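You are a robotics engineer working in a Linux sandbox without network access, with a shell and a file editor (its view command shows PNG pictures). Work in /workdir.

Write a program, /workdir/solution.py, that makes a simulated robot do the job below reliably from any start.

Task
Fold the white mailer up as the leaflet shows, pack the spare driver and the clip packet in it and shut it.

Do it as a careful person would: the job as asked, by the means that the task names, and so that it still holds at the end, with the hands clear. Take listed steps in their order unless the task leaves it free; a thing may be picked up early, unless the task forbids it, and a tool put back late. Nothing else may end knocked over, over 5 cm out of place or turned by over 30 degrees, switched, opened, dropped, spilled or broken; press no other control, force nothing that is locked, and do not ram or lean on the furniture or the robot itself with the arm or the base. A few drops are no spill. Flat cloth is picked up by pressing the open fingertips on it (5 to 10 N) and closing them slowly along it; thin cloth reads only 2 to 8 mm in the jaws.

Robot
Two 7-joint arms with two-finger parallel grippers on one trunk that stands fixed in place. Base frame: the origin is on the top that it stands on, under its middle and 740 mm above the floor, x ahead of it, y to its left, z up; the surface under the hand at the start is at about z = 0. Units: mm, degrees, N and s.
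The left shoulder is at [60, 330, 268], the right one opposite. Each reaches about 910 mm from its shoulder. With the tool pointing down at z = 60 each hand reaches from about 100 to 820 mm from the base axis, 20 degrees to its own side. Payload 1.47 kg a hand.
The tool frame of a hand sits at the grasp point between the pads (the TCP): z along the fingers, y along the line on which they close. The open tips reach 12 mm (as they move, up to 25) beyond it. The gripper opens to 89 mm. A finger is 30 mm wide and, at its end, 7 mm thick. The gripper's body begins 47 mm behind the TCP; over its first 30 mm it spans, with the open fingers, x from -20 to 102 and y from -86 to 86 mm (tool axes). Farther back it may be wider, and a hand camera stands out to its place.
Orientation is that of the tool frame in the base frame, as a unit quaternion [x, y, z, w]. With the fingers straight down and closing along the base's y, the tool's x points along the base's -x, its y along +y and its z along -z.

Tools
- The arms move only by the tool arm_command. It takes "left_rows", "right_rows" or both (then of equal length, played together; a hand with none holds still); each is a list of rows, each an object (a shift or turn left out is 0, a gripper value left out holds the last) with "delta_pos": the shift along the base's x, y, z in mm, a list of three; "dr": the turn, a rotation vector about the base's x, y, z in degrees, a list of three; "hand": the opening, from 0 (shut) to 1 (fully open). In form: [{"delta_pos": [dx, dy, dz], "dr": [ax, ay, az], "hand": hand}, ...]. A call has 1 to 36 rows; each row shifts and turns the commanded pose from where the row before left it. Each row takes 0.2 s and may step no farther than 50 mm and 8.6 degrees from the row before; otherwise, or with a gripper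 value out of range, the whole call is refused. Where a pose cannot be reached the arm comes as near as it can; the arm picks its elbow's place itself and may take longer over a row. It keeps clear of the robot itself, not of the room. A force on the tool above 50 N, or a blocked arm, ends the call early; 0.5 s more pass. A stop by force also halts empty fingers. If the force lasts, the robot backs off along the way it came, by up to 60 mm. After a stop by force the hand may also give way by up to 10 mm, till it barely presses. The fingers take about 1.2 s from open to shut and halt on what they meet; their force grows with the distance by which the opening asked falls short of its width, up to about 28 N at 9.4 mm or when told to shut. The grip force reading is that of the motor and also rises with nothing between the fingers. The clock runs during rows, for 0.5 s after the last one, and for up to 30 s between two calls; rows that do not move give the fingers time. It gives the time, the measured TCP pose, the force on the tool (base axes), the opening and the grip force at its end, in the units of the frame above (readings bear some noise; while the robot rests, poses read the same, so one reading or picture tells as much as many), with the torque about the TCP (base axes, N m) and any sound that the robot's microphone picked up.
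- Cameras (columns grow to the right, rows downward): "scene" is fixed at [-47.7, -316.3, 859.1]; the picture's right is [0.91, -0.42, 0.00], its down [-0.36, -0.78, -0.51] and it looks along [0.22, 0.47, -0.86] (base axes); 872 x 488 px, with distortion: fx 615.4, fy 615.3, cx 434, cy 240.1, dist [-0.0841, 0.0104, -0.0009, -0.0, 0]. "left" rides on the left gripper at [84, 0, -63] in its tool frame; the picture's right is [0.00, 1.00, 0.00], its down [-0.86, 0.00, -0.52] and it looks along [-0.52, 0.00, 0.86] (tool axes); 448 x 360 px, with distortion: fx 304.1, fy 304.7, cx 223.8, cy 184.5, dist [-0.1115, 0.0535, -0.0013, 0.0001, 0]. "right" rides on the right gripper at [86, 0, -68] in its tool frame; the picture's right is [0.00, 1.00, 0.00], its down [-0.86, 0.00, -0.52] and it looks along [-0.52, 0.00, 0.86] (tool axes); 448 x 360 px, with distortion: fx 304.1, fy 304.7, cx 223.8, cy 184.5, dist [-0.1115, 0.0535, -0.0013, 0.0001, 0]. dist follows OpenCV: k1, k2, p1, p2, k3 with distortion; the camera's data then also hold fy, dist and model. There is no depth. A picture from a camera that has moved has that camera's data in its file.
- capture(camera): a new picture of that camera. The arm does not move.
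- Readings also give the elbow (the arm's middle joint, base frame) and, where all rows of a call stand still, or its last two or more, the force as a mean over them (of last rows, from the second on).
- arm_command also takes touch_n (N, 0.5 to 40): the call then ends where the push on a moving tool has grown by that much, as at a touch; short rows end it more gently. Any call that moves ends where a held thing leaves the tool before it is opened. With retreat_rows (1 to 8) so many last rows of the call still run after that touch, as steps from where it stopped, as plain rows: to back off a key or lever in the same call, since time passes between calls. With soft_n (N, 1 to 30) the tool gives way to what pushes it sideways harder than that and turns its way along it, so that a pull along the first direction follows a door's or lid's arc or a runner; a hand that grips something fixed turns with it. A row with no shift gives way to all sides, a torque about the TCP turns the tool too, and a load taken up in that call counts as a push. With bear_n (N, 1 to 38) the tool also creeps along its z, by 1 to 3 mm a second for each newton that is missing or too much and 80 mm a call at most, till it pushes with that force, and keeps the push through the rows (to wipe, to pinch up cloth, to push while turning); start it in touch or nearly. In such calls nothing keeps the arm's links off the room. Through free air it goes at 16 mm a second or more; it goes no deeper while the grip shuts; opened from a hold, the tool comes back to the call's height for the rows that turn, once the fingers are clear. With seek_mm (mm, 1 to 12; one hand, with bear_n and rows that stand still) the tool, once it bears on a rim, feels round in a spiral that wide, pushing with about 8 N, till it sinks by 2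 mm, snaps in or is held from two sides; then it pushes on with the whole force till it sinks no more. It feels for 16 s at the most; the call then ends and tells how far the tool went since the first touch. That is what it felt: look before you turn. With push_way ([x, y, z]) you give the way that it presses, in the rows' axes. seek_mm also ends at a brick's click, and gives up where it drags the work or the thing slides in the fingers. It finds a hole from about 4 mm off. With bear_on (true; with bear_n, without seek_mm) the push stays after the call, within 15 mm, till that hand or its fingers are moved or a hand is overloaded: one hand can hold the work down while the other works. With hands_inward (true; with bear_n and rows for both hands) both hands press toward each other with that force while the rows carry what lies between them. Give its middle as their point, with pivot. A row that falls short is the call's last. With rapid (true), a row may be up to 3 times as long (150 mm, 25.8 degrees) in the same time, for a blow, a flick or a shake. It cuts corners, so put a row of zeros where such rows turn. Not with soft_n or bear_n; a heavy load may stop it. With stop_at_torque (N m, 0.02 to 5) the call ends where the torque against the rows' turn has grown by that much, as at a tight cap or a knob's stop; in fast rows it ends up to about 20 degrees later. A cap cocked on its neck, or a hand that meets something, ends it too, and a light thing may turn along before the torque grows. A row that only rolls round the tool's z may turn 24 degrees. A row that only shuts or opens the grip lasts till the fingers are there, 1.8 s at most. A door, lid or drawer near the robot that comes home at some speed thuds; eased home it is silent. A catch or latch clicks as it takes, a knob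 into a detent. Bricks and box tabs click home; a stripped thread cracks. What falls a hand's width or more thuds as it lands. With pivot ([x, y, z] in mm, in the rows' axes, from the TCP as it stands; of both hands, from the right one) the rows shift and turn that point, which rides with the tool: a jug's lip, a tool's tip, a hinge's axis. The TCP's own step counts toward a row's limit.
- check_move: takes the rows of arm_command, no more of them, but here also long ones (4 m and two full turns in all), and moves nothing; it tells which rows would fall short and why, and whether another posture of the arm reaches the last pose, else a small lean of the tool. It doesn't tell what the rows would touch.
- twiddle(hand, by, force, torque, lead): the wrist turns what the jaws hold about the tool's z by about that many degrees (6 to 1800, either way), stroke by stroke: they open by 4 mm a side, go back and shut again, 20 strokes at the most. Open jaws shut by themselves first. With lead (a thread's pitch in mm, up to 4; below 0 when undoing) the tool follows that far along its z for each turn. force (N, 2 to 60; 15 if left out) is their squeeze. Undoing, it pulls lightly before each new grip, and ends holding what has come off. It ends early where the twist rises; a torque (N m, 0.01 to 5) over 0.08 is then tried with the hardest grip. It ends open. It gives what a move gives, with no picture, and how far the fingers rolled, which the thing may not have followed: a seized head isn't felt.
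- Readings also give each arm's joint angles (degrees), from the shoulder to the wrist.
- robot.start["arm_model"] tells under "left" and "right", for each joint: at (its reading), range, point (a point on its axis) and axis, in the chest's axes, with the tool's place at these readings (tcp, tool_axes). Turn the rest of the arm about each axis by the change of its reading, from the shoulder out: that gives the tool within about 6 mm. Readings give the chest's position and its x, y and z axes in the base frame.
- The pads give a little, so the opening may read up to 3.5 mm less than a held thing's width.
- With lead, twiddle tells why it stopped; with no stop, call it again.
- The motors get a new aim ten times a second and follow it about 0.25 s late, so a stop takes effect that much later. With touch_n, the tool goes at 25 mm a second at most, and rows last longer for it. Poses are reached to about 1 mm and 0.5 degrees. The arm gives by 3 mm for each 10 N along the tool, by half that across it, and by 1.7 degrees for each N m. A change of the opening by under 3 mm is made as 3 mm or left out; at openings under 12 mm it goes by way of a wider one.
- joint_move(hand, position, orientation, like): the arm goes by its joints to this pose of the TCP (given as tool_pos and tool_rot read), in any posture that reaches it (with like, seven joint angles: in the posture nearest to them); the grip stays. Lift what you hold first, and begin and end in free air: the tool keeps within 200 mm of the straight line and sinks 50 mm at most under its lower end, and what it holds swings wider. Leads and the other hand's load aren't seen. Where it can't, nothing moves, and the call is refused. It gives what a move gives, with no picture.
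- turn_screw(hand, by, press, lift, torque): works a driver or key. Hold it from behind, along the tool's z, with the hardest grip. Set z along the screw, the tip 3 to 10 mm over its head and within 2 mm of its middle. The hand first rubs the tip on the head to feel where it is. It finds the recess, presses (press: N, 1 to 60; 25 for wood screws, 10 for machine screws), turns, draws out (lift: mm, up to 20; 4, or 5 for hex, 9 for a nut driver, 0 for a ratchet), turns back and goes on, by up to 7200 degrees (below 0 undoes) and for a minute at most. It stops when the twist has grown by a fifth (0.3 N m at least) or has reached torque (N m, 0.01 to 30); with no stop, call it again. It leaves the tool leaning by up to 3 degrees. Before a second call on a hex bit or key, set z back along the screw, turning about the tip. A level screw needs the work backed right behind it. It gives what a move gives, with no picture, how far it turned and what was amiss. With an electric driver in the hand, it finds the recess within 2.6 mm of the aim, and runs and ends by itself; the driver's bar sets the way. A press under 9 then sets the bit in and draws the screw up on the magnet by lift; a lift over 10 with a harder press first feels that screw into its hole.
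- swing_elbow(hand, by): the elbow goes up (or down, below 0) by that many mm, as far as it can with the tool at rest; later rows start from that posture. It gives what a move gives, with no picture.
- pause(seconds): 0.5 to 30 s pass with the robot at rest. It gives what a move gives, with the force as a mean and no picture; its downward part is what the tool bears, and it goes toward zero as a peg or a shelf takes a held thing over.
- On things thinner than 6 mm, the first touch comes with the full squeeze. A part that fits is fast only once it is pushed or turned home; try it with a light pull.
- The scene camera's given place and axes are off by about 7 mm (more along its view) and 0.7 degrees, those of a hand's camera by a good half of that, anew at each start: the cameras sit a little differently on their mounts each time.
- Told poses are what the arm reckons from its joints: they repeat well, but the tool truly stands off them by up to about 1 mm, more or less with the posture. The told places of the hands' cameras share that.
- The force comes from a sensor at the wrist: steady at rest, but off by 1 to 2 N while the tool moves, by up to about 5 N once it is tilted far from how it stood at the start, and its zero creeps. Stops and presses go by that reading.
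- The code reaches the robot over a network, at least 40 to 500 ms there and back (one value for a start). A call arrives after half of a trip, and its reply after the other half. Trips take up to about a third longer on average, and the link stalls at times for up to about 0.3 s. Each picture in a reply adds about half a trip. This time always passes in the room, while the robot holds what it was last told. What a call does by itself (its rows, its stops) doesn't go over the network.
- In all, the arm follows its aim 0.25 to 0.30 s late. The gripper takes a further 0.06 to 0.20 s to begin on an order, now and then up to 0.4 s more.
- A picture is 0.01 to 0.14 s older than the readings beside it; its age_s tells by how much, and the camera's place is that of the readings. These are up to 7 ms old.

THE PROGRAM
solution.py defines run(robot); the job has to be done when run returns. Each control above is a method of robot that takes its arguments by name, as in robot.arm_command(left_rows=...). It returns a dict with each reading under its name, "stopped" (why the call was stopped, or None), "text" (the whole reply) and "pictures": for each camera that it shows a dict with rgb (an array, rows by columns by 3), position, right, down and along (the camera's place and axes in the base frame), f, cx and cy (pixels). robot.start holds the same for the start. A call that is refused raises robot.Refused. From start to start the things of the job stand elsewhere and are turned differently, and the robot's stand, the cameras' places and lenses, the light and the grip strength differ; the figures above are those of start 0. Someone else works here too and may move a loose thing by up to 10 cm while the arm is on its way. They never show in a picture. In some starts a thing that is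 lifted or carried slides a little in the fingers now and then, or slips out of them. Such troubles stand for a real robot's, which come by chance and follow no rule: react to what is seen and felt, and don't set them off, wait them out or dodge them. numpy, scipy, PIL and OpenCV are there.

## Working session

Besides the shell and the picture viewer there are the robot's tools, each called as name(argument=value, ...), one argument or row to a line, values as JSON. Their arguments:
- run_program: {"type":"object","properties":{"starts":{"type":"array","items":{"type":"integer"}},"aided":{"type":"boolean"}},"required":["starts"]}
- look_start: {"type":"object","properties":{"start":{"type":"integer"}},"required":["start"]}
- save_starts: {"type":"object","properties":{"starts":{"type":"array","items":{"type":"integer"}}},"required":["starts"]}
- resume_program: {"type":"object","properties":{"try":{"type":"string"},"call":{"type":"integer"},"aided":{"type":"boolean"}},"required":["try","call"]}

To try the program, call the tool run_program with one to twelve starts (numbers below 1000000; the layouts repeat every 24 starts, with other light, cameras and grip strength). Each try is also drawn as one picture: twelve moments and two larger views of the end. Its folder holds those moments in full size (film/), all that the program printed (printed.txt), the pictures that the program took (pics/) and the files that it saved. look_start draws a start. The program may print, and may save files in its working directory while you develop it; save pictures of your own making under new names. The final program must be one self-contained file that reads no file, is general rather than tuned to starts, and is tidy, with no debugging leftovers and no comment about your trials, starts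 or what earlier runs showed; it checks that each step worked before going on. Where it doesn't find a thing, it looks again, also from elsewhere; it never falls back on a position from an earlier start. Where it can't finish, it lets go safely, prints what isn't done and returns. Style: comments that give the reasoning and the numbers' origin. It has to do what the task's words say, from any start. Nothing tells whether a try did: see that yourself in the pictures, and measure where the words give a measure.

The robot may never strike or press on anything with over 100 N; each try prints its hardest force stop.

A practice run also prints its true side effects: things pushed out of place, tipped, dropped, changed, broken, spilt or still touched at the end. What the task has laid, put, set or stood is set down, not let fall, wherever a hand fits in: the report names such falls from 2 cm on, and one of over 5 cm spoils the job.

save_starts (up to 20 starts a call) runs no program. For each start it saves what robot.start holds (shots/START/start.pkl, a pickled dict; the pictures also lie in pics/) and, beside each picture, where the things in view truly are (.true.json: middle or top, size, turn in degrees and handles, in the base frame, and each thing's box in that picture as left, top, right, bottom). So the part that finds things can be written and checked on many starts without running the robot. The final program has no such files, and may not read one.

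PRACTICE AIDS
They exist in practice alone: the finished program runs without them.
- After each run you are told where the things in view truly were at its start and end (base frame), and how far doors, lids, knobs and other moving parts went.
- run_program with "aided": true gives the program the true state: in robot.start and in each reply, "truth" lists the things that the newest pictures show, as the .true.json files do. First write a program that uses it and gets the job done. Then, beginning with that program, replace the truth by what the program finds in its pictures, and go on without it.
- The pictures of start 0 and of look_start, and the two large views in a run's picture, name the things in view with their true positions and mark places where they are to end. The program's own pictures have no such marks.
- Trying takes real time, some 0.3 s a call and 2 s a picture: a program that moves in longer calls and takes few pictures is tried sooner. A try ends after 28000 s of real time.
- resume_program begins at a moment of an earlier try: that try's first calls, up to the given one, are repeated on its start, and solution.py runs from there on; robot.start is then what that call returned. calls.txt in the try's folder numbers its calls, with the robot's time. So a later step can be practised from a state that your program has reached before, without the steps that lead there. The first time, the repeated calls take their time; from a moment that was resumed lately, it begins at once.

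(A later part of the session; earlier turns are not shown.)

```bash
cd /workdir && ls && wc -l core.py vision.py scene.py ways.py plan.py hands.py job.py dbg.py && cat mk.sh && cat core.py
```

```text
all.sh
cam.py
core.py
dbg.py
ed.py
ev.py
gaps.py
hands.py
job.py
lat.py
lay.py
lg.py
mem.py
mk.sh
mont.py
old
ops.py
p.py
pics
pl.py
plan.py
q.py
runs
scene.py
shots
sim.py
solution.py
start0
survey.pkl
t.py
t_ik.py
t_shape.py
v.py
ve.py
vision.py
w.py
ways.py
x.py
x1.py
x_show.py
   396 core.py
   337 vision.py
   198 scene.py
   234 ways.py
   184 plan.py
   312 hands.py
   397 job.py
   117 dbg.py
  2175 total
#!/bin/bash
# mk.sh final | mk.sh 'python line' ...
cat core.py vision.py scene.py ways.py plan.py hands.py job.py > solution.py
[ "$1" = final ] && exit
cat dbg.py >> solution.py; for l in "$@"; do echo "$l" >> solution.py; done
import contextlib
import itertools
import re
from collections import namedtuple

import cv2
import numpy as np
from scipy import ndimage
from scipy.optimize import least_squares
from scipy.spatial import ConvexHull
from scipy.spatial.distance import cdist
from scipy.spatial.transform import Rotation

HANDS = ('left', 'right')
OTHER = {'left': 'right', 'right': 'left'}
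UP = np.array([0.0, 0.0, 1.0])
OPEN = 89.0             # widest opening of a gripper
ROW_TIME = 0.2
LEVER = 300.0           # mm that weigh as much as one radian when a posture is solved


class Trouble(Exception):
    """A step did not give the result that the next one needs."""


class Stopped(Trouble):
    """The robot ended a motion early."""


class Barred(Trouble):
    """A motion was not begun, for want of room."""


# ------------------------------------------------------------------ geometry

def vec(*v):
    return np.array(v, float)


def cos(deg):
    return np.cos(np.radians(deg))


def sin(deg):
    return np.sin(np.radians(deg))


def wrap(deg):
    return (deg + 180) % 360 - 180


def azimuth(v):
    return np.degrees(np.arctan2(v[1], v[0]))


def heading(deg):
    return vec(cos(deg), sin(deg), 0)


def turn(rotvec):
    """Rotation matrix of a rotation vector in degrees."""
    return cv2.Rodrigues(np.radians(np.asarray(rotvec, float)))[0]


def turn_between(a, b):
    """Rotation vector, in degrees, that takes attitude a to attitude b."""
    return Rotation.from_matrix(b @ a.T).as_rotvec(degrees=True)


def attitude(camera, toward=0, lean=0):
    """Fingers down, the camera on the side of azimuth `camera`, the wrist leaning to azimuth `toward`."""
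    return turn(heading(toward + 90) * lean) @ turn(UP * camera) @ np.diag([1.0, -1.0, -1.0])


def fingertip(width, side=0):
    """Tool coordinates of a pad's lower edge (side +-1) or of the point between both (side 0).

    The fingers swing on 55 mm links, so they reach 25 mm past the TCP when nearly shut and 12 mm when open.
    """
    return vec(0, side * width / 2, np.sqrt(55 ** 2 - (width / 2 - 9) ** 2) - 29.9)


class Way(namedtuple('Way', 'point rot width side', defaults=(0, 0))):
    """A waypoint: place of the fingertip named by `side`, attitude and opening of a hand."""

    @property
    def tcp(self):
        return self.point - self.rot @ fingertip(self.width, self.side)

    def by(self, side):
        """The same pose, told by another fingertip."""
        return Way(self.tcp + self.rot @ fingertip(self.width, side), self.rot, self.width, side)

    def opened(self, width):
        """The same pose with another opening, which moves the fingertips."""
        return Way(self.tcp + self.rot @ fingertip(width), self.rot, width)

    def shifted(self, step):
        return self._replace(point=self.point + step)

    def resembles(self, other):
        return np.linalg.norm(self.point - other.point) < 15 and np.abs(self.rot - other.rot).max() < 0.15

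    def at_height(self, z):
        return self.shifted(UP * (z - self.point[2]))


class Frame(namedtuple('Frame', 'x y yaw mirror', defaults=(1,))):
    """A frame on the table. With mirror -1 its x runs the other way, so one motion serves both sides."""

    def at(self, x, y, z=0.0):
        return vec(self.x, self.y, z) + heading(self.yaw) * x * self.mirror + heading(self.yaw + 90) * y

    def place(self, points):
        return (points * vec(self.mirror, 1, 1)) @ turn(UP * self.yaw).T + vec(self.x, self.y, 0)

    def local(self, points):
        return (points - vec(self.x, self.y, 0)) @ turn(UP * self.yaw) * vec(self.mirror, 1, 1)

    def bearing(self, deg):
        return self.yaw + (deg if self.mirror > 0 else 180 - deg)

    def moved(self, old, new):
        """This frame, fixed to a thing that has gone from one frame to another."""
        return Frame(*new.place(old.local(self.at(0, 0)))[:2], self.yaw + new.yaw - old.yaw, self.mirror)

    def shifted(self, x, y):
        return Frame(*self.at(x, y)[:2], self.yaw, self.mirror)

    def side(self, mirror):
        return self._replace(mirror=mirror)

    def way(self, x, y, z, camera, toward=0, lean=0, width=0, pad=None):
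        """Waypoint in this frame; `pad` is the azimuth of the finger whose pad is to be at the point."""
        rot = attitude(self.bearing(camera), self.bearing(toward), lean)
        side = 0 if pad is None else np.sign(rot[:, 1] @ heading(self.bearing(pad)))
        return Way(self.at(x, y, z), rot, width, side)


# ------------------------------------------------------------------ the arms

# Which of an arm's balls make up its fixed column, its shoulder, and the parts from the forearm on.
COLUMN, SHOULDER, FOREARM = slice(6), slice(11), slice(20, None)
MOVING = slice(6, None)


class Arm:
    """Kinematics of one arm, to choose postures and to tell beforehand whether a pose has room."""

    def __init__(self, model, chest):
        self.zero = np.array(model['at'])
        self.limits = np.array(model['range'])
        self.points = np.array(model['point']) + chest
        self.axes = np.array(model['axis'])
        self.tcp = np.array(model['tcp']) + chest
        self.rot = Rotation.from_matrix(np.array(model['tool_axes']).T).as_matrix()
        self.shoulder = self.points[1]

    def forward(self, joints):
        """Points and axes of the joints, place and attitude of the tool."""
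        rot, shift, points, axes = np.eye(3), np.zeros(3), [], []
        for point, axis, angle in zip(self.points, self.axes, joints - self.zero):
            points.append(rot @ point + shift)
            axes.append(rot @ axis)
            rot = rot @ turn(axis * angle)
            shift = points[-1] - rot @ point
        return np.array(points), np.array(axes), rot @ self.tcp + shift, rot @ self.rot

    def way(self, joints, width):
        _, _, tcp, rot = self.forward(joints)
        return Way(tcp + rot @ fingertip(width), rot, width)

    def solve(self, way, joints):
        """The joint angles nearest to `joints` that reach a waypoint, or None."""
        for _ in range(25):
            points, axes, tcp, rot = self.forward(joints)
            miss = np.r_[(way.tcp - tcp) / LEVER, np.radians(turn_between(rot, way.rot))]
            if np.abs(miss).max() < 2e-3:
                return joints
            slope = np.c_[np.cross(axes, tcp - points) / LEVER, axes]
            step = np.degrees(slope @ np.linalg.solve(slope.T @ slope + 1e-4 * np.eye(6), miss))
            joints = np.clip(joints + step * min(1, 25 / np.abs(step).max()), *self.limits.T)
        return None

    def ease(self, joints):
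        """1 for a posture well clear of joint limits and singularities, falling to 0 at them."""
        points, axes, tcp, _ = self.forward(joints)
        weakest = np.linalg.svd(np.c_[np.cross(axes, tcp - points) / LEVER, axes])[1][-1]
        return min(1, weakest / 0.22, ((joints[:, None] - self.limits) * (1, -1)).min() / 14)

    def postures(self, ways):
        """Yields ease and joint angles along waypoints: with the elbow up, then swung farther and farther aside."""
        out = azimuth(ways[0].tcp - ways[0].rot[:, 2] * 250 - self.shoulder)
        roll = np.clip(wrap(out - azimuth(ways[0].rot[:, 0])), -160, 160)
        sense = np.sign(self.axes[0][2]) ** np.arange(1, 8)     # the arms count their roll joints oppositely
        for aside in (0, 30, -30, 60, -60):
            joints, path = sense * vec(out + aside, -20 - 0.4 * abs(aside), -aside, 130, 0, 70, roll), []
            for way in ways:
                joints = self.solve(way, joints)
                if joints is None:
                    break
                path.append(joints)
            else:
                yield min(map(self.ease, path)) * (1 - abs(aside) / 600), path

    def balls(self, joints, width):
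        """The arm and its hand as balls (x, y, z, radius), sized from pictures: the links are cranked sideways."""
        points, axes, tcp, rot = self.forward(joints)
        shoulder, elbow, wrist = points[1::2]
        first, second, third = -np.sign(shoulder[1]) * axes[1::2]
        upper = axes[2] * np.sign(axes[2] @ (elbow - shoulder))
        fore = axes[4] * np.sign(axes[4] @ (wrist - elbow))
        head = tcp - rot[:, 2] * 247
        corners = ((shoulder, 5), (shoulder + first * 100, 2), (shoulder + first * 100 + upper * 110, 2),
                   (shoulder + upper * 115, 2), (shoulder + upper * 230, 2), (elbow, 1), (elbow - second * 72, 1),
                   (wrist - fore * 250, 3), (wrist - fore * 150, 2), (wrist - fore * 100 - third * 72, 1),
                   (wrist - third * 78, 2), (wrist + third * 18, 2), (head, 2), (tcp - rot[:, 2] * 125, 3))
        chain = [shoulder * vec(1, 1, 0)]
        for corner, count in corners:
            chain += list(chain[-1] + (corner - chain[-1]) * np.arange(1, count + 1)[:, None] / count)
        radii = np.r_[65, [48] * 4, 70, np.linspace(47, 42, len(chain) - 6)]
        return np.vstack([np.c_[chain, radii], hand_balls(Way(tcp + rot @ fingertip(width), rot, width))])


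def hand_balls(way):
    """Fingers, knuckles, body and camera of a gripper as balls, sized from its drawing and its pictures."""
    half = way.width / 2
    rows = [(x, s * y, back, r) for s in (-1, 1) for x, y, back, r in (
        (-9, half + 3, 7, 7), (9, half + 3, 7, 7), (0, half + 4, 28, 16), (0, half + 18, 52, 16),
        (0, 38 + 0.85 * half, 68, 13), (0, 28, 92, 25), (0, 25, 122, 32))]
    rows += [(52, 0, 142, 16), (90, 0, 108, 26), (-40, 0, 124, 21), (-40, 0, 144, 21)]
    rows = np.array(rows)
    return np.c_[way.by(0).point + (rows[:, :3] * vec(1, 1, -1)) @ way.rot.T, rows[:, 3]]


# The camera mast between the arms, with its foot and the bracket over it.
MAST = np.array([(0, 0, 20, 52), (0, 0, 60, 45), (35, 0, 110, 33), (-25, 0, 110, 35), (-85, 0, 110, 40),
                 *[(0, 0, z, 30) for z in range(140, 750, 20)]], float)


def gap(a, b):
    """Least distance between two sets of balls."""
    return (cdist(a[:, :3], b[:, :3]) - a[:, 3:] - b[:, 3]).min()


class Body:
    """Moves the hands along waypoints and keeps the latest readings."""

    def __init__(self, robot):
        self.robot = robot
        self.reading = robot.start
        self.clicks = 0
        chest = np.array(robot.start['chest position'])
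        self.arm = {h: Arm(robot.start['arm_model'][h], chest) for h in HANDS}
        self.aim = {h: self.measured(h) for h in HANDS}     # where the hands are meant to be
        self.told = dict(self.aim)                          # where the robot counts its rows from

    def measured(self, hand):
        rot = Rotation.from_quat(self.reading[hand + '_tool_rot']).as_matrix()
        width = self.width(hand)
        return Way(self.reading[hand + '_tool_pos'] + rot @ fingertip(width), rot, width)

    def width(self, hand):
        return float(np.clip(self.reading[hand + '_grip_width'], 0, OPEN))

    def force(self, hand):
        return np.array(self.reading[hand + '_contact_force'])

    def joints(self, hand):
        return np.array(self.reading[hand + '_joint angles'])

    def balls(self, hand):
        return self.arm[hand].balls(self.joints(hand), self.width(hand))

    def call(self, control, **arguments):
        try:
            self.reading = control(**arguments)
        except self.robot.Refused as refusal:
            raise Barred(str(refusal)) from refusal
        self.clicks += 'click' in self.reading['text']

    def halt(self):
        """After any stop the robot counts on from the measured poses of both hands."""
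        self.aim = {h: self.measured(h).opened(self.aim[h].width) for h in HANDS}
        self.told = dict(self.aim)
        raise Stopped(self.reading['stopped'] or 'a pose is out of reach')

    def move(self, paths, speed=150, spin=40, **options):
        """Play the waypoints of one or both hands together, at `speed` mm/s and `spin` degrees/s at most."""
        poses = {h: [self.aim[h]] for h in HANDS}
        for i in range(max(map(len, paths.values()))):
            legs, count = {}, 1
            for h in HANDS:
                end = paths[h][min(i, len(paths[h]) - 1)] if h in paths else self.aim[h]
                begin = poses[h][-1].by(end.side)
                legs[h] = begin, end, turn_between(begin.rot, end.rot)
                seconds = max(np.linalg.norm(end.point - begin.point) / speed,
                              np.linalg.norm(legs[h][2]) / spin, abs(end.width - begin.width) / 40)
                count = max(count, int(np.ceil(seconds / ROW_TIME - 1e-6)))
            for h, (begin, end, twist) in legs.items():
                poses[h] += [Way(begin.point + (end.point - begin.point) * t, turn(twist * t) @ begin.rot,
                                 begin.width + (end.width - begin.width) * t, end.side)
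                             for t in np.arange(1, count + 1) / count]
        self.play({h: p[1:] for h, p in poses.items()}, options)

    def play(self, poses, options):
        done, total, restarts = 0, len(poses['left']), 0
        while done < total:
            rows = {h: self.rows(self.told[h], poses[h][done:done + 36]) for h in HANDS}
            busy = [h for h in HANDS if any(rows[h])] or HANDS[:1]
            still = {'delta_pos': [0, 0, 0]}
            self.call(self.robot.arm_command, **options,
                      **{h + '_rows': [row or still for row in rows[h]] for h in busy})
            text = self.reading['text']
            stop = re.search(r'stopped in row (\d+)', text)
            done += int(stop.group(1)) if stop else len(rows['left'])
            self.aim = {h: poses[h][done - 1] for h in HANDS}
            self.told = dict(self.aim)
            if not self.reading['stopped'] and 'out of reach' not in text:
                continue
            restarts += 1
            if 'left the tool' not in text or restarts > 5:
                self.halt()
            # That is also reported when a flap merely slides off a finger, so go on; the steps check their results.
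            self.told = {h: self.measured(h) for h in HANDS}
            done -= 1

    @staticmethod
    def rows(last, poses):
        rows = []
        for pose in poses:
            step, twist, row = pose.tcp - last.tcp, turn_between(last.rot, pose.rot), {}
            if max(np.abs(step).max(), np.abs(twist).max()) > 1e-6:
                row.update(delta_pos=step.tolist(), dr=twist.tolist())
            if abs(pose.width - last.width) > 1e-6:
                row['hand'] = float(np.clip(pose.width / OPEN, 0, 1))
            rows.append(row)
            last = pose
        return rows

    def go(self, hand, *ways, **options):
        self.move({hand: ways}, **options)

    def grip(self, hand, width):
        """Open or shut the fingers where the hand stands; gives the opening that they came to."""
        self.call(self.robot.arm_command, **{hand + '_rows': [{'hand': width / OPEN}]})
        if self.reading['stopped']:
            self.told = {h: self.measured(h) for h in HANDS}
        for book in (self.aim, self.told):
            book[hand] = book[hand].opened(width)
        return self.width(hand)

    def wait(self, seconds):
        self.call(self.robot.pause, seconds=seconds)

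    def touches(self, hand, ways, newtons):
        """Go slowly along waypoints until something is met; tells whether that happened."""
        try:
            self.go(hand, *ways, speed=15, touch_n=newtons)
        except Stopped:
            return True
        return False

    def push(self, hand, direction, newtons, limit, free):
        """Advance until the hand pushes that hard, `limit` mm at most; `free` is its force reading in free air.

        Arm and fingers give by about 1 mm for every 2 to 3 N, so steps of a third of the lack don't overshoot.
        """
        gone = 0
        while True:
            lack = newtons - (free - self.force(hand)) @ direction
            if lack < 0.15 * newtons or gone >= limit:
                return lack < 0.15 * newtons
            step = np.clip(lack / 2.8, 1, 7)
            self.go(hand, self.aim[hand].shifted(direction * step), speed=35)
            gone += step

    def press(self, hand, load, free, rounds=3):
        """In touch with something, bring the force that the hand exerts near the vector `load`.

        The arm yields slantwise to a push, so that a plain step in one direction builds up force across it too.
        """
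        for _ in range(rounds):
            lack = load - (free - self.force(hand))
            if np.linalg.norm(lack) < 2:
                break
            self.go(hand, self.aim[hand].shifted(np.clip(lack / 3, -4, 4)))
        return free - self.force(hand)

    def swing(self, hand, way, joints):
        """Go by the joints, in free air, which also undoes the drift of the elbow."""
        self.call(self.robot.joint_move, hand=hand, position=way.tcp.tolist(), like=joints.tolist(),
                  orientation=Rotation.from_matrix(way.rot).as_quat().tolist())
        self.aim[hand] = self.told[hand] = way.opened(self.aim[hand].width)
        if self.reading['stopped']:
            self.halt()
```

```bash
cd /workdir && cat job.py
```

```text
# ------------------------------------------------------------------ the job

ATTEMPTS = 3


class Job(Worker):
    """The steps of the leaflet. Each begins from what is seen, so that it can be done again if its check fails."""

    def __init__(self, robot):
        super().__init__(robot)
        self.plan = None
        self.near = 1           # the side of the mailer that is nearer to the leaflet

    def steps(self):
        driver, clips = self.scene.items
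        return [('find the things', self.survey),
                ('draw the blank out', self.fetch),
                ('fold up the back wall', self.fold_back),
                ('fold up the front wall', self.fold_front),
                ('fold in the first ears', lambda: self.fold_ears(self.near)),
                ('fold in the other ears', lambda: self.fold_ears(-self.near)),
                ('roll the first side wall in', lambda: self.fold_side(self.near, self.hold_ears)),
                ('roll the other side wall in', lambda: self.fold_side(-self.near, self.clamp)),
                ('pack the spare driver', lambda: self.pack(driver, self.near)),
                ('pack the clip packet', lambda: self.pack(clips, -self.near)),
                ('fold in the first wing', lambda: self.fold_wing(self.near)),
                ('fold in the other wing', lambda: self.fold_wing(-self.near)),
                ('fold the tuck flap', lambda: self.fold_tuck(-self.near)),
                ('shut the lid', lambda: self.shut_lid(-self.near))]

    def survey(self):
        """Each hand looks at its end of the table and, from four sides, at the middle."""
        views, central = [], []
        for hand in HANDS:
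            self.rise(hand, HIGH + 40)
        for hand in HANDS:
            self.park(hand)
            views.append(self.scene.view(hand))
        for s, hand in SIDE_HAND.items():
            for x, y, camera in ((270, 120, 90), (280, 40, 0), (230, -60, -90), (270, 0, 180)):
                self.hover(hand, Way(vec(x, -s * y, HIGH + 30), attitude(-s * camera), OPEN))
                views.append(self.scene.view(hand))
            central.append(views[-3])
            self.park(hand)
        self.scene.survey(views, central)
        for item in self.scene.items:
            if not item.frame:
                self.find(item)
        self.plan = choose(plans(self.scene), 'fold the mailer')
        self.near = leaflet_side(self.scene, self.plan.work)

    def find_blank(self, *creases):
        views = []
        for view in self.glances(self.mailer.frame.at(0, 110), 3):
            views.append(view)
            if self.scene.track(views, creases):
                return
        raise Trouble('the mailer was not found')

    def put_aside(self, item, route):
        """Move an item if it is in the way or can't be taken for packing where it lies; tells whether it did."""
        scene, places = self.scene, {self.plan.work, *self.plan.sides.values()}
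        if (is_aside(scene, item, item.frame.at(0, 0), places, route)
                and any(room > 0.5 for room, _ in packing_grips(scene, item, item.frame, places))):
            return False
        hand, grip, frame = choose(moves_aside(scene, item, places, route), f'take the {item.name}')
        goal = carried(grip, item.frame, frame)
        with self.in_hand(item, hand, grip), self.trying(hand, goal):
            self.put_down(item, hand, goal)
        item.frame = frame
        return True

    def make_way(self, item, route):
        for _ in range(3):
            if item.doubted:
                self.find(item)
            if not self.put_aside(item, route):
                return
        raise Trouble(f'the {item.name} is still in the way')

    def fetch(self):
        """Bring the flat blank to the staging place, and leave its tuck flap raised as a handle."""
        staging, work = self.plan.staging, self.plan.work
        for _ in range(4):
            route = plan_route(self.scene, staging)
            for item in self.scene.items:
                self.make_way(item, [self.mailer.frame, *route, Frame(*np.mean([staging[:3], work[:3]], axis=0))])
            self.find_blank(*[flap for flap in HANDLES if flap in self.mailer.loose()])
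            if self.is_staged():
                return
            self.draw_blank(route)
        raise Trouble('the blank does not come to its place')

    def is_staged(self):
        blank, staging = self.mailer.frame, self.plan.staging
        return (np.linalg.norm(staging.local(blank.at(0, 0))) < AMPLE and abs(wrap(blank.yaw - staging.yaw)) < 4
                and self.mailer.angles['tuck'] > FLAT + 5)

    def draw_blank(self, route):
        """The fingers slide on flat card as easily as the card on the table, so it is drawn by a raised flap."""
        body = self.body
        flap, hand, planned, holder, route = choose(grips_on_blank(self.scene, route), 'pick up the blank')
        before = self.mailer.frame
        self.park(OTHER[hand])
        ways = drawing_ways(self.mailer, flap, planned, route)
        with self.trying(hand, ways[0]):
            self.hover(hand, *ways)
        with self.trying(OTHER[hand], holder):
            self.hover(OTHER[hand], holder)
            self.hold(OTHER[hand], holder, 25, heading(planned.bearing(0)) * HANDLES[flap].load * 0.3)
        self.look(hand)
        blank = self.mailer.frame
        hinge = planned.moved(before, blank)
        if np.linalg.norm(planned.local(hinge.at(0, 0))) > AMPLE:
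            raise Trouble('the blank has been moved')
        self.take_flap(hand, hinge, flap)
        grip = body.aim[hand].shifted(UP * 6)
        body.go(hand, grip)
        self.park(OTHER[hand])
        body.go(hand, *[carried(grip, blank, frame) for frame in route], speed=100, spin=25)
        self.check_pinched(hand)
        self.mailer.frame = route[-1]
        # The jaws follow the flap as it springs back, or it would push the blank away.
        body.go(hand, carried(hinge.way(28, 0, grip.point[2], 90, width=26), blank, route[-1]), speed=25)

    def fold_back(self):
        """Lift back wall and lid together by the tuck flap, go on to the work place, and crease the wall there.

        A crease that is held for some seconds keeps 0.58 of its angle, so the wall is taken to its stop at 136.
        """
        body, side, work = self.body, self.plan.holder, self.plan.work
        hand, helper, back = SIDE_HAND[-side], SIDE_HAND[side], self.mailer.angles['back']
        if back < 10 and not self.is_staged():
            self.fetch()
        self.park(hand)
        self.hold(helper, *self.sighted(helper, floor_way(self.box(side))), 20)
        box = self.box(side)
        self.hover(hand, *raising_ways(box, work))
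        self.take_flap(hand, tuck_frame(box), 'tuck')
        self.mailer.angles['back'] = 45
        body.go(hand, *[raising_way(box, a) for a in range(8, 89, 8) if a > back], speed=120)
        body.wait(2)
        body.go(hand, *[raising_way(box, a) for a in range(80, 55, -8)], speed=120)
        self.check_pinched(hand)
        del self.holds[helper]
        body.go(helper, body.aim[helper].at_height(60), box.way(130, -12, 160, 0))
        body.go(hand, raising_way(work.side(side), 56), speed=80)
        self.mailer.frame = work
        self.mailer.angles.update(back=56, tuck=34)
        self.hold(helper, *self.sighted(helper, far_pin_way(self.box(side))), 28)
        box = self.box(side)
        body.go(hand, *[raising_way(box, a) for a in range(64, 121, 8)], speed=120)
        body.go(hand, *[raising_way(box, a) for a in (128, 136, 141)], speed=50)
        body.wait(8)
        body.go(hand, *[raising_way(box, a) for a in range(136, 79, -8)], speed=120)
        body.grip(hand, 60)
        self.mailer.angles.update(back=79, tuck=5)
        self.inspect(-side, 0, 'back')
        self.expect('the back wall', 'back', 65)

    def expect(self, what, crease, least):
        if self.mailer.angles[crease] < least:
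            raise Trouble(f'{what} stands at only {self.mailer.angles[crease]:.0f} degrees')

    def fold_front(self):
        """Pick the front wall up by its edge, then push it over to its stop with the side of a finger."""
        body = self.body
        side = choose(((room_at_front(self.scene, self.box(s)), s) for s in (self.near, -self.near)),
                      'raise the front wall')
        hand = SIDE_HAND[-side]
        if self.mailer.angles['front'] < FLAT:
            self.park(hand)
            self.hold(OTHER[hand], *self.sighted(OTHER[hand], brace_way(self.box(side))), 28,
                      heading(self.box(side).bearing(-90)) * 6)
            hinge = hinge_frame(self.box(side), 'front', -32, -90)
            self.hover(hand, edge_way(hinge, WALL + 8, 10))
            self.pry(hand, hinge, 'front')
            self.mailer.angles['front'] = 27
        self.pin(side)
        rise, sweep = front_wall_ways(self.box(side))
        if body.aim[hand].point[2] > 100:
            self.travel(hand, *rise[:2], sweep[-1])
        body.go(hand, *rise, *sweep, speed=50)
        body.wait(5)
        body.go(hand, *sweep[::-1], *rise[:4:-1], rise[5].at_height(80), speed=60)
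        self.mailer.angles['front'] = 79
        self.inspect(-side, 0, 'front', 'back')
        self.expect('the front wall', 'front', 62)

    def fold_ears(self, side):
        body, hand = self.body, SIDE_HAND[side]
        self.hold_front(-side, self.plan.sides[side])
        self.inspect(side, 0, 'back')
        front, back, away = ear_ways(self.box(side), self.mailer.angles['back'])
        self.travel(hand, *front, *back)
        for ways in (front, back):
            body.go(hand, *ways, speed=70)
            body.wait(3)
        body.go(hand, *away, speed=70)
        ears = ('front ear', side), ('back ear', side)
        self.mailer.angles.update(dict.fromkeys(ears, 85), back=62)
        self.inspect(side, 0, 'back', *ears)
        for ear in ears:
            self.expect('an ear', ear, 70)

    def hold_ears(self, side, place):
        """Keep front and back wall upright by pinching both ears of one side."""
        body, hand, leaning = self.body, SIDE_HAND[side], self.mailer.angles['back'] < 73
        if leaning:
            self.hold_front(-side, place)
        above, ear, ears = self.sighted(hand, *[side_way(self.box(side), EAR_X + 0.5, y, z, 30, forward=lean)
                                                for y, z, lean in ((32 * leaning, 85, 0), (32, 29, 0), (1, 27, 8))])
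        body.go(hand, above, speed=200)
        if leaning:
            # Folding the ears has pushed the back wall out; drawn upright once, it stands like the front wall again.
            body.go(hand, ear, speed=50)
            self.pinch(hand)
            box = self.mailer.frame
            body.go(hand, *[swung(body.aim[hand], box.at(0, HALF_WIDTH, CARD / 2), heading(box.yaw) * angle)
                            for angle in (9, 18, 27)], speed=40)
            body.wait(1)
            body.grip(hand, 30)
        body.go(hand, ears, speed=50)
        self.park(OTHER[hand])
        self.mailer.angles.update(front=79, back=79)
        free = body.force(hand)
        body.grip(hand, 0)
        # The walls rest at 79 degrees. The side wall passes between them, and over the ears, if both stand at
        # 86 to 91: for that the ears' tips have to go down by 8.7 mm.
        floor = body.measured(hand).point[2] - 8.7
        for _ in range(14):
            height = body.measured(hand).point[2] - floor
            if height < 0.7:
                break
            self.sink(hand, min(3, height * 0.6), free)
        body.press(hand, -UP * 5, free)
        self.holds[hand] = Hold('ears', lambda: body.grip(hand, 30))
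        self.mailer.angles.update(front=88, back=88)

    def sink(self, hand, depth, free):
        """Go down, giving way to what pushes sideways."""
        step = (self.body.force(hand) - free) * vec(1, 1, 0) / 8 - UP * depth
        self.body.go(hand, self.body.aim[hand].shifted(step), speed=30)

    def crease_side(self, side):
        """Lift a side flap by its end, held upright: that bends all three of its creases the right way."""
        body, hand, flap = self.body, SIDE_HAND[side], ('inner', side)
        hinge = side_frame(self.box(side))
        self.hover(hand, edge_way(hinge, HANDLES[flap].length + 8, 10), *roll_ways(self.box(side)))
        hinge = self.take_flap(hand, hinge, flap, 14)       # so far forward, the hand passes the lid's wing
        arc = [lifted(hinge.way(0, 0, 40, 90), hinge, HANDLES[flap].length, a) for a in range(12, 85, 12)]
        self.mailer.angles.update({('outer', side): 46, ('rim', side): 10, flap: 24})
        body.go(hand, *arc, speed=80)
        body.wait(2)
        body.go(hand, *arc[:2:-1], speed=80)
        self.check_pinched(hand)
        body.grip(hand, 30)
        body.go(hand, body.aim[hand].at_height(135))

    def latch(self, hand, squeeze, ease=0):
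        """Press a rolled side wall down; tells whether its tab clicked. That takes 20 N, and 38 N set the top square.

        It jams on a front or back wall that leans in, so the hand at the ears may `ease` them up by some mm first.
        """
        body, clicks = self.body, self.body.clicks
        if ease and self.holding(OTHER[hand], 'ears'):
            body.go(OTHER[hand], body.aim[OTHER[hand]].shifted(UP * ease * 1.5))       # a third is lost as the arm gives
        body.grip(hand, squeeze)
        for _ in range(12):
            lack = 38 - body.force(hand)[2]
            if lack < 3:
                break
            self.sink(hand, min(3, lack / 3), 0)
        body.wait(3)
        body.go(hand, body.aim[hand].at_height(body.measured(hand).point[2] + 1))
        return body.clicks > clicks

    def fold_side(self, side, steady):
        """Roll a side flap over the ears and press its tab into the slot, while the other hand steadies the box."""
        body, hand, mailer = self.body, SIDE_HAND[side], self.mailer
        creases = outer, _, inner = side_creases(side)
        if inner not in mailer.locked:
            steady(-side, self.plan.sides[side])
            self.inspect(side, -90, *[crease for crease in (outer, inner) if crease in mailer.loose()])
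            rolled = mailer.stance(inner)[0] > 125
            ways = roll_ways(self.box(side), rolled)
            if rolled:
                self.travel(hand, *ways)
            else:
                self.crease_side(side)
            mailer.angles.update(zip(creases, (51, 40, 71)))       # to where it springs back unless it latches
            body.go(hand, *ways, speed=80)
            latched = self.latch(hand, 7) or any(self.latch(hand, 0, ease) for ease in (1.5, 1.5, -4.5))
            if latched:
                mailer.locked |= {*creases, ('front ear', side), ('back ear', side), 'front', 'back'}
                mailer.angles.update(dict.fromkeys(mailer.locked, 90))
            body.grip(hand, 40)
            body.go(hand, body.aim[hand].at_height(60), self.box(side).way(80, -14, 110, -90, width=40))
            if not latched:
                raise Trouble('the tab of the side wall did not click home')
        self.park(OTHER[hand])
        self.inspect(side, -90)

    def pack(self, item, side):
        scene, body = self.scene, self.body
        item.doubted = True
        self.make_way(item, [])
        hand, camera = choose(packing_grips(scene, item, item.frame, [self.mailer.frame]), f'take the {item.name}')
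        with self.in_hand(item, hand, item_way(item.frame, item.size, camera)):
            self.carry(item, hand, *packing_ways(self.box(side), item.size))
            self.look(hand)
            self.set_down(item, hand, *packing_ways(self.box(side), item.size), 6)
        item.frame = None
        body.go(hand, body.aim[hand].shifted(-body.aim[hand].rot[:, 2] * 75), speed=80)

    def fold_wing(self, side):
        """Fold a wing flat against the lid for a second; it springs back to 96 degrees."""
        body, hand = self.body, SIDE_HAND[side]
        self.clamp(-side, self.plan.sides[side])
        self.inspect(side, 0)
        box = self.box(side)
        ways = wing_ways(box)
        self.travel(hand, *ways)
        body.go(hand, *ways[1:], speed=80)
        body.grip(hand, 0)
        body.wait(1)
        body.go(hand, *[box.way(x, y, z, 0, 0, 33, width, pad=-90)
                        for x, y, z, width in ((57, 28, 124, 30), (80, 16, 120, 44), (130, 16, 120, 44))], speed=80)
        self.mailer.angles['wing', side] = 96
        self.inspect(side, 0, ('wing', side))
        self.expect('the wing', ('wing', side), 87)

    def fold_tuck(self, side):
        body, hand = self.body, SIDE_HAND[side]
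        self.clamp(-side, self.plan.sides[side])
        box = self.box(side)
        # The lid gives way backward, as the hand can't lean over far enough by itself.
        bend = [tuck_way(box, -25 * t, 78 * t) for t in (0.25, 0.5, 0.75, 1)]
        self.travel(hand, tuck_way(box, 0, self.mailer.angles['tuck'], 60), *bend, *itertools.chain(*closing_ways(box)))
        self.pinch(hand)
        body.go(hand, *bend, speed=60)
        body.wait(5)
        body.go(hand, tuck_way(box, -14, 62), tuck_way(box, -4, 45), speed=60)
        body.grip(hand, 66)
        body.go(hand, box.way(44, 32, 185, 180, width=66), box.way(44, 32, 228, 180, width=66))
        self.mailer.angles['tuck'] = 35

    def shut_lid(self, side):
        body, hand = self.body, SIDE_HAND[side]
        self.clamp(-side, self.plan.sides[side])
        box = self.box(side)
        sweep, lead, home = closing_ways(box)
        if body.aim[hand].point[2] > HIGH - 15:
            self.travel(hand, *sweep, *lead, *home)
        body.go(hand, *sweep[:3], speed=80)
        free = body.force(hand)
        body.go(hand, *sweep[3:], speed=50)
        self.park(OTHER[hand])
        body.go(hand, *lead[:-2], speed=50)
        if body.touches(hand, lead[-2:], 7):
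            raise Trouble('the tuck flap has come down on the front wall')
        body.go(hand, *home, speed=50)
        body.push(hand, -UP, 12, 12, free)
        body.wait(5)
        height = body.measured(hand).point[2]
        body.go(hand, body.aim[hand].at_height(150))
        self.mailer.angles.update(lid=90, tuck=90)
        self.mailer.locked |= {'lid', 'tuck'}
        view = self.inspect(side, 0)
        # With the flap outside, the lid stops 6 mm short and springs half open again, so that the flap juts out.
        if height > WALL + CARD or view.bare(self.box(side).place(np.linspace((-40, -66, 112), (40, -66, 112)))) < 0.5:
            raise Trouble('the lid does not stay shut')

    def recover(self):
        self.let_go()
        if self.plan:
            self.find_blank(*self.mailer.loose())


def run(robot):
    job = Job(robot)
    steps = job.steps()
    for index, (name, step) in enumerate(steps):
        for attempt in range(ATTEMPTS):
            try:
                if attempt:
                    job.recover()
                step()
                break
            except Trouble as trouble:
                print(f'Could not {name}: {trouble}.')
        else:
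            print('Not done:', ', '.join(name for name, _ in steps[index:]))
            break
    job.let_go()
```

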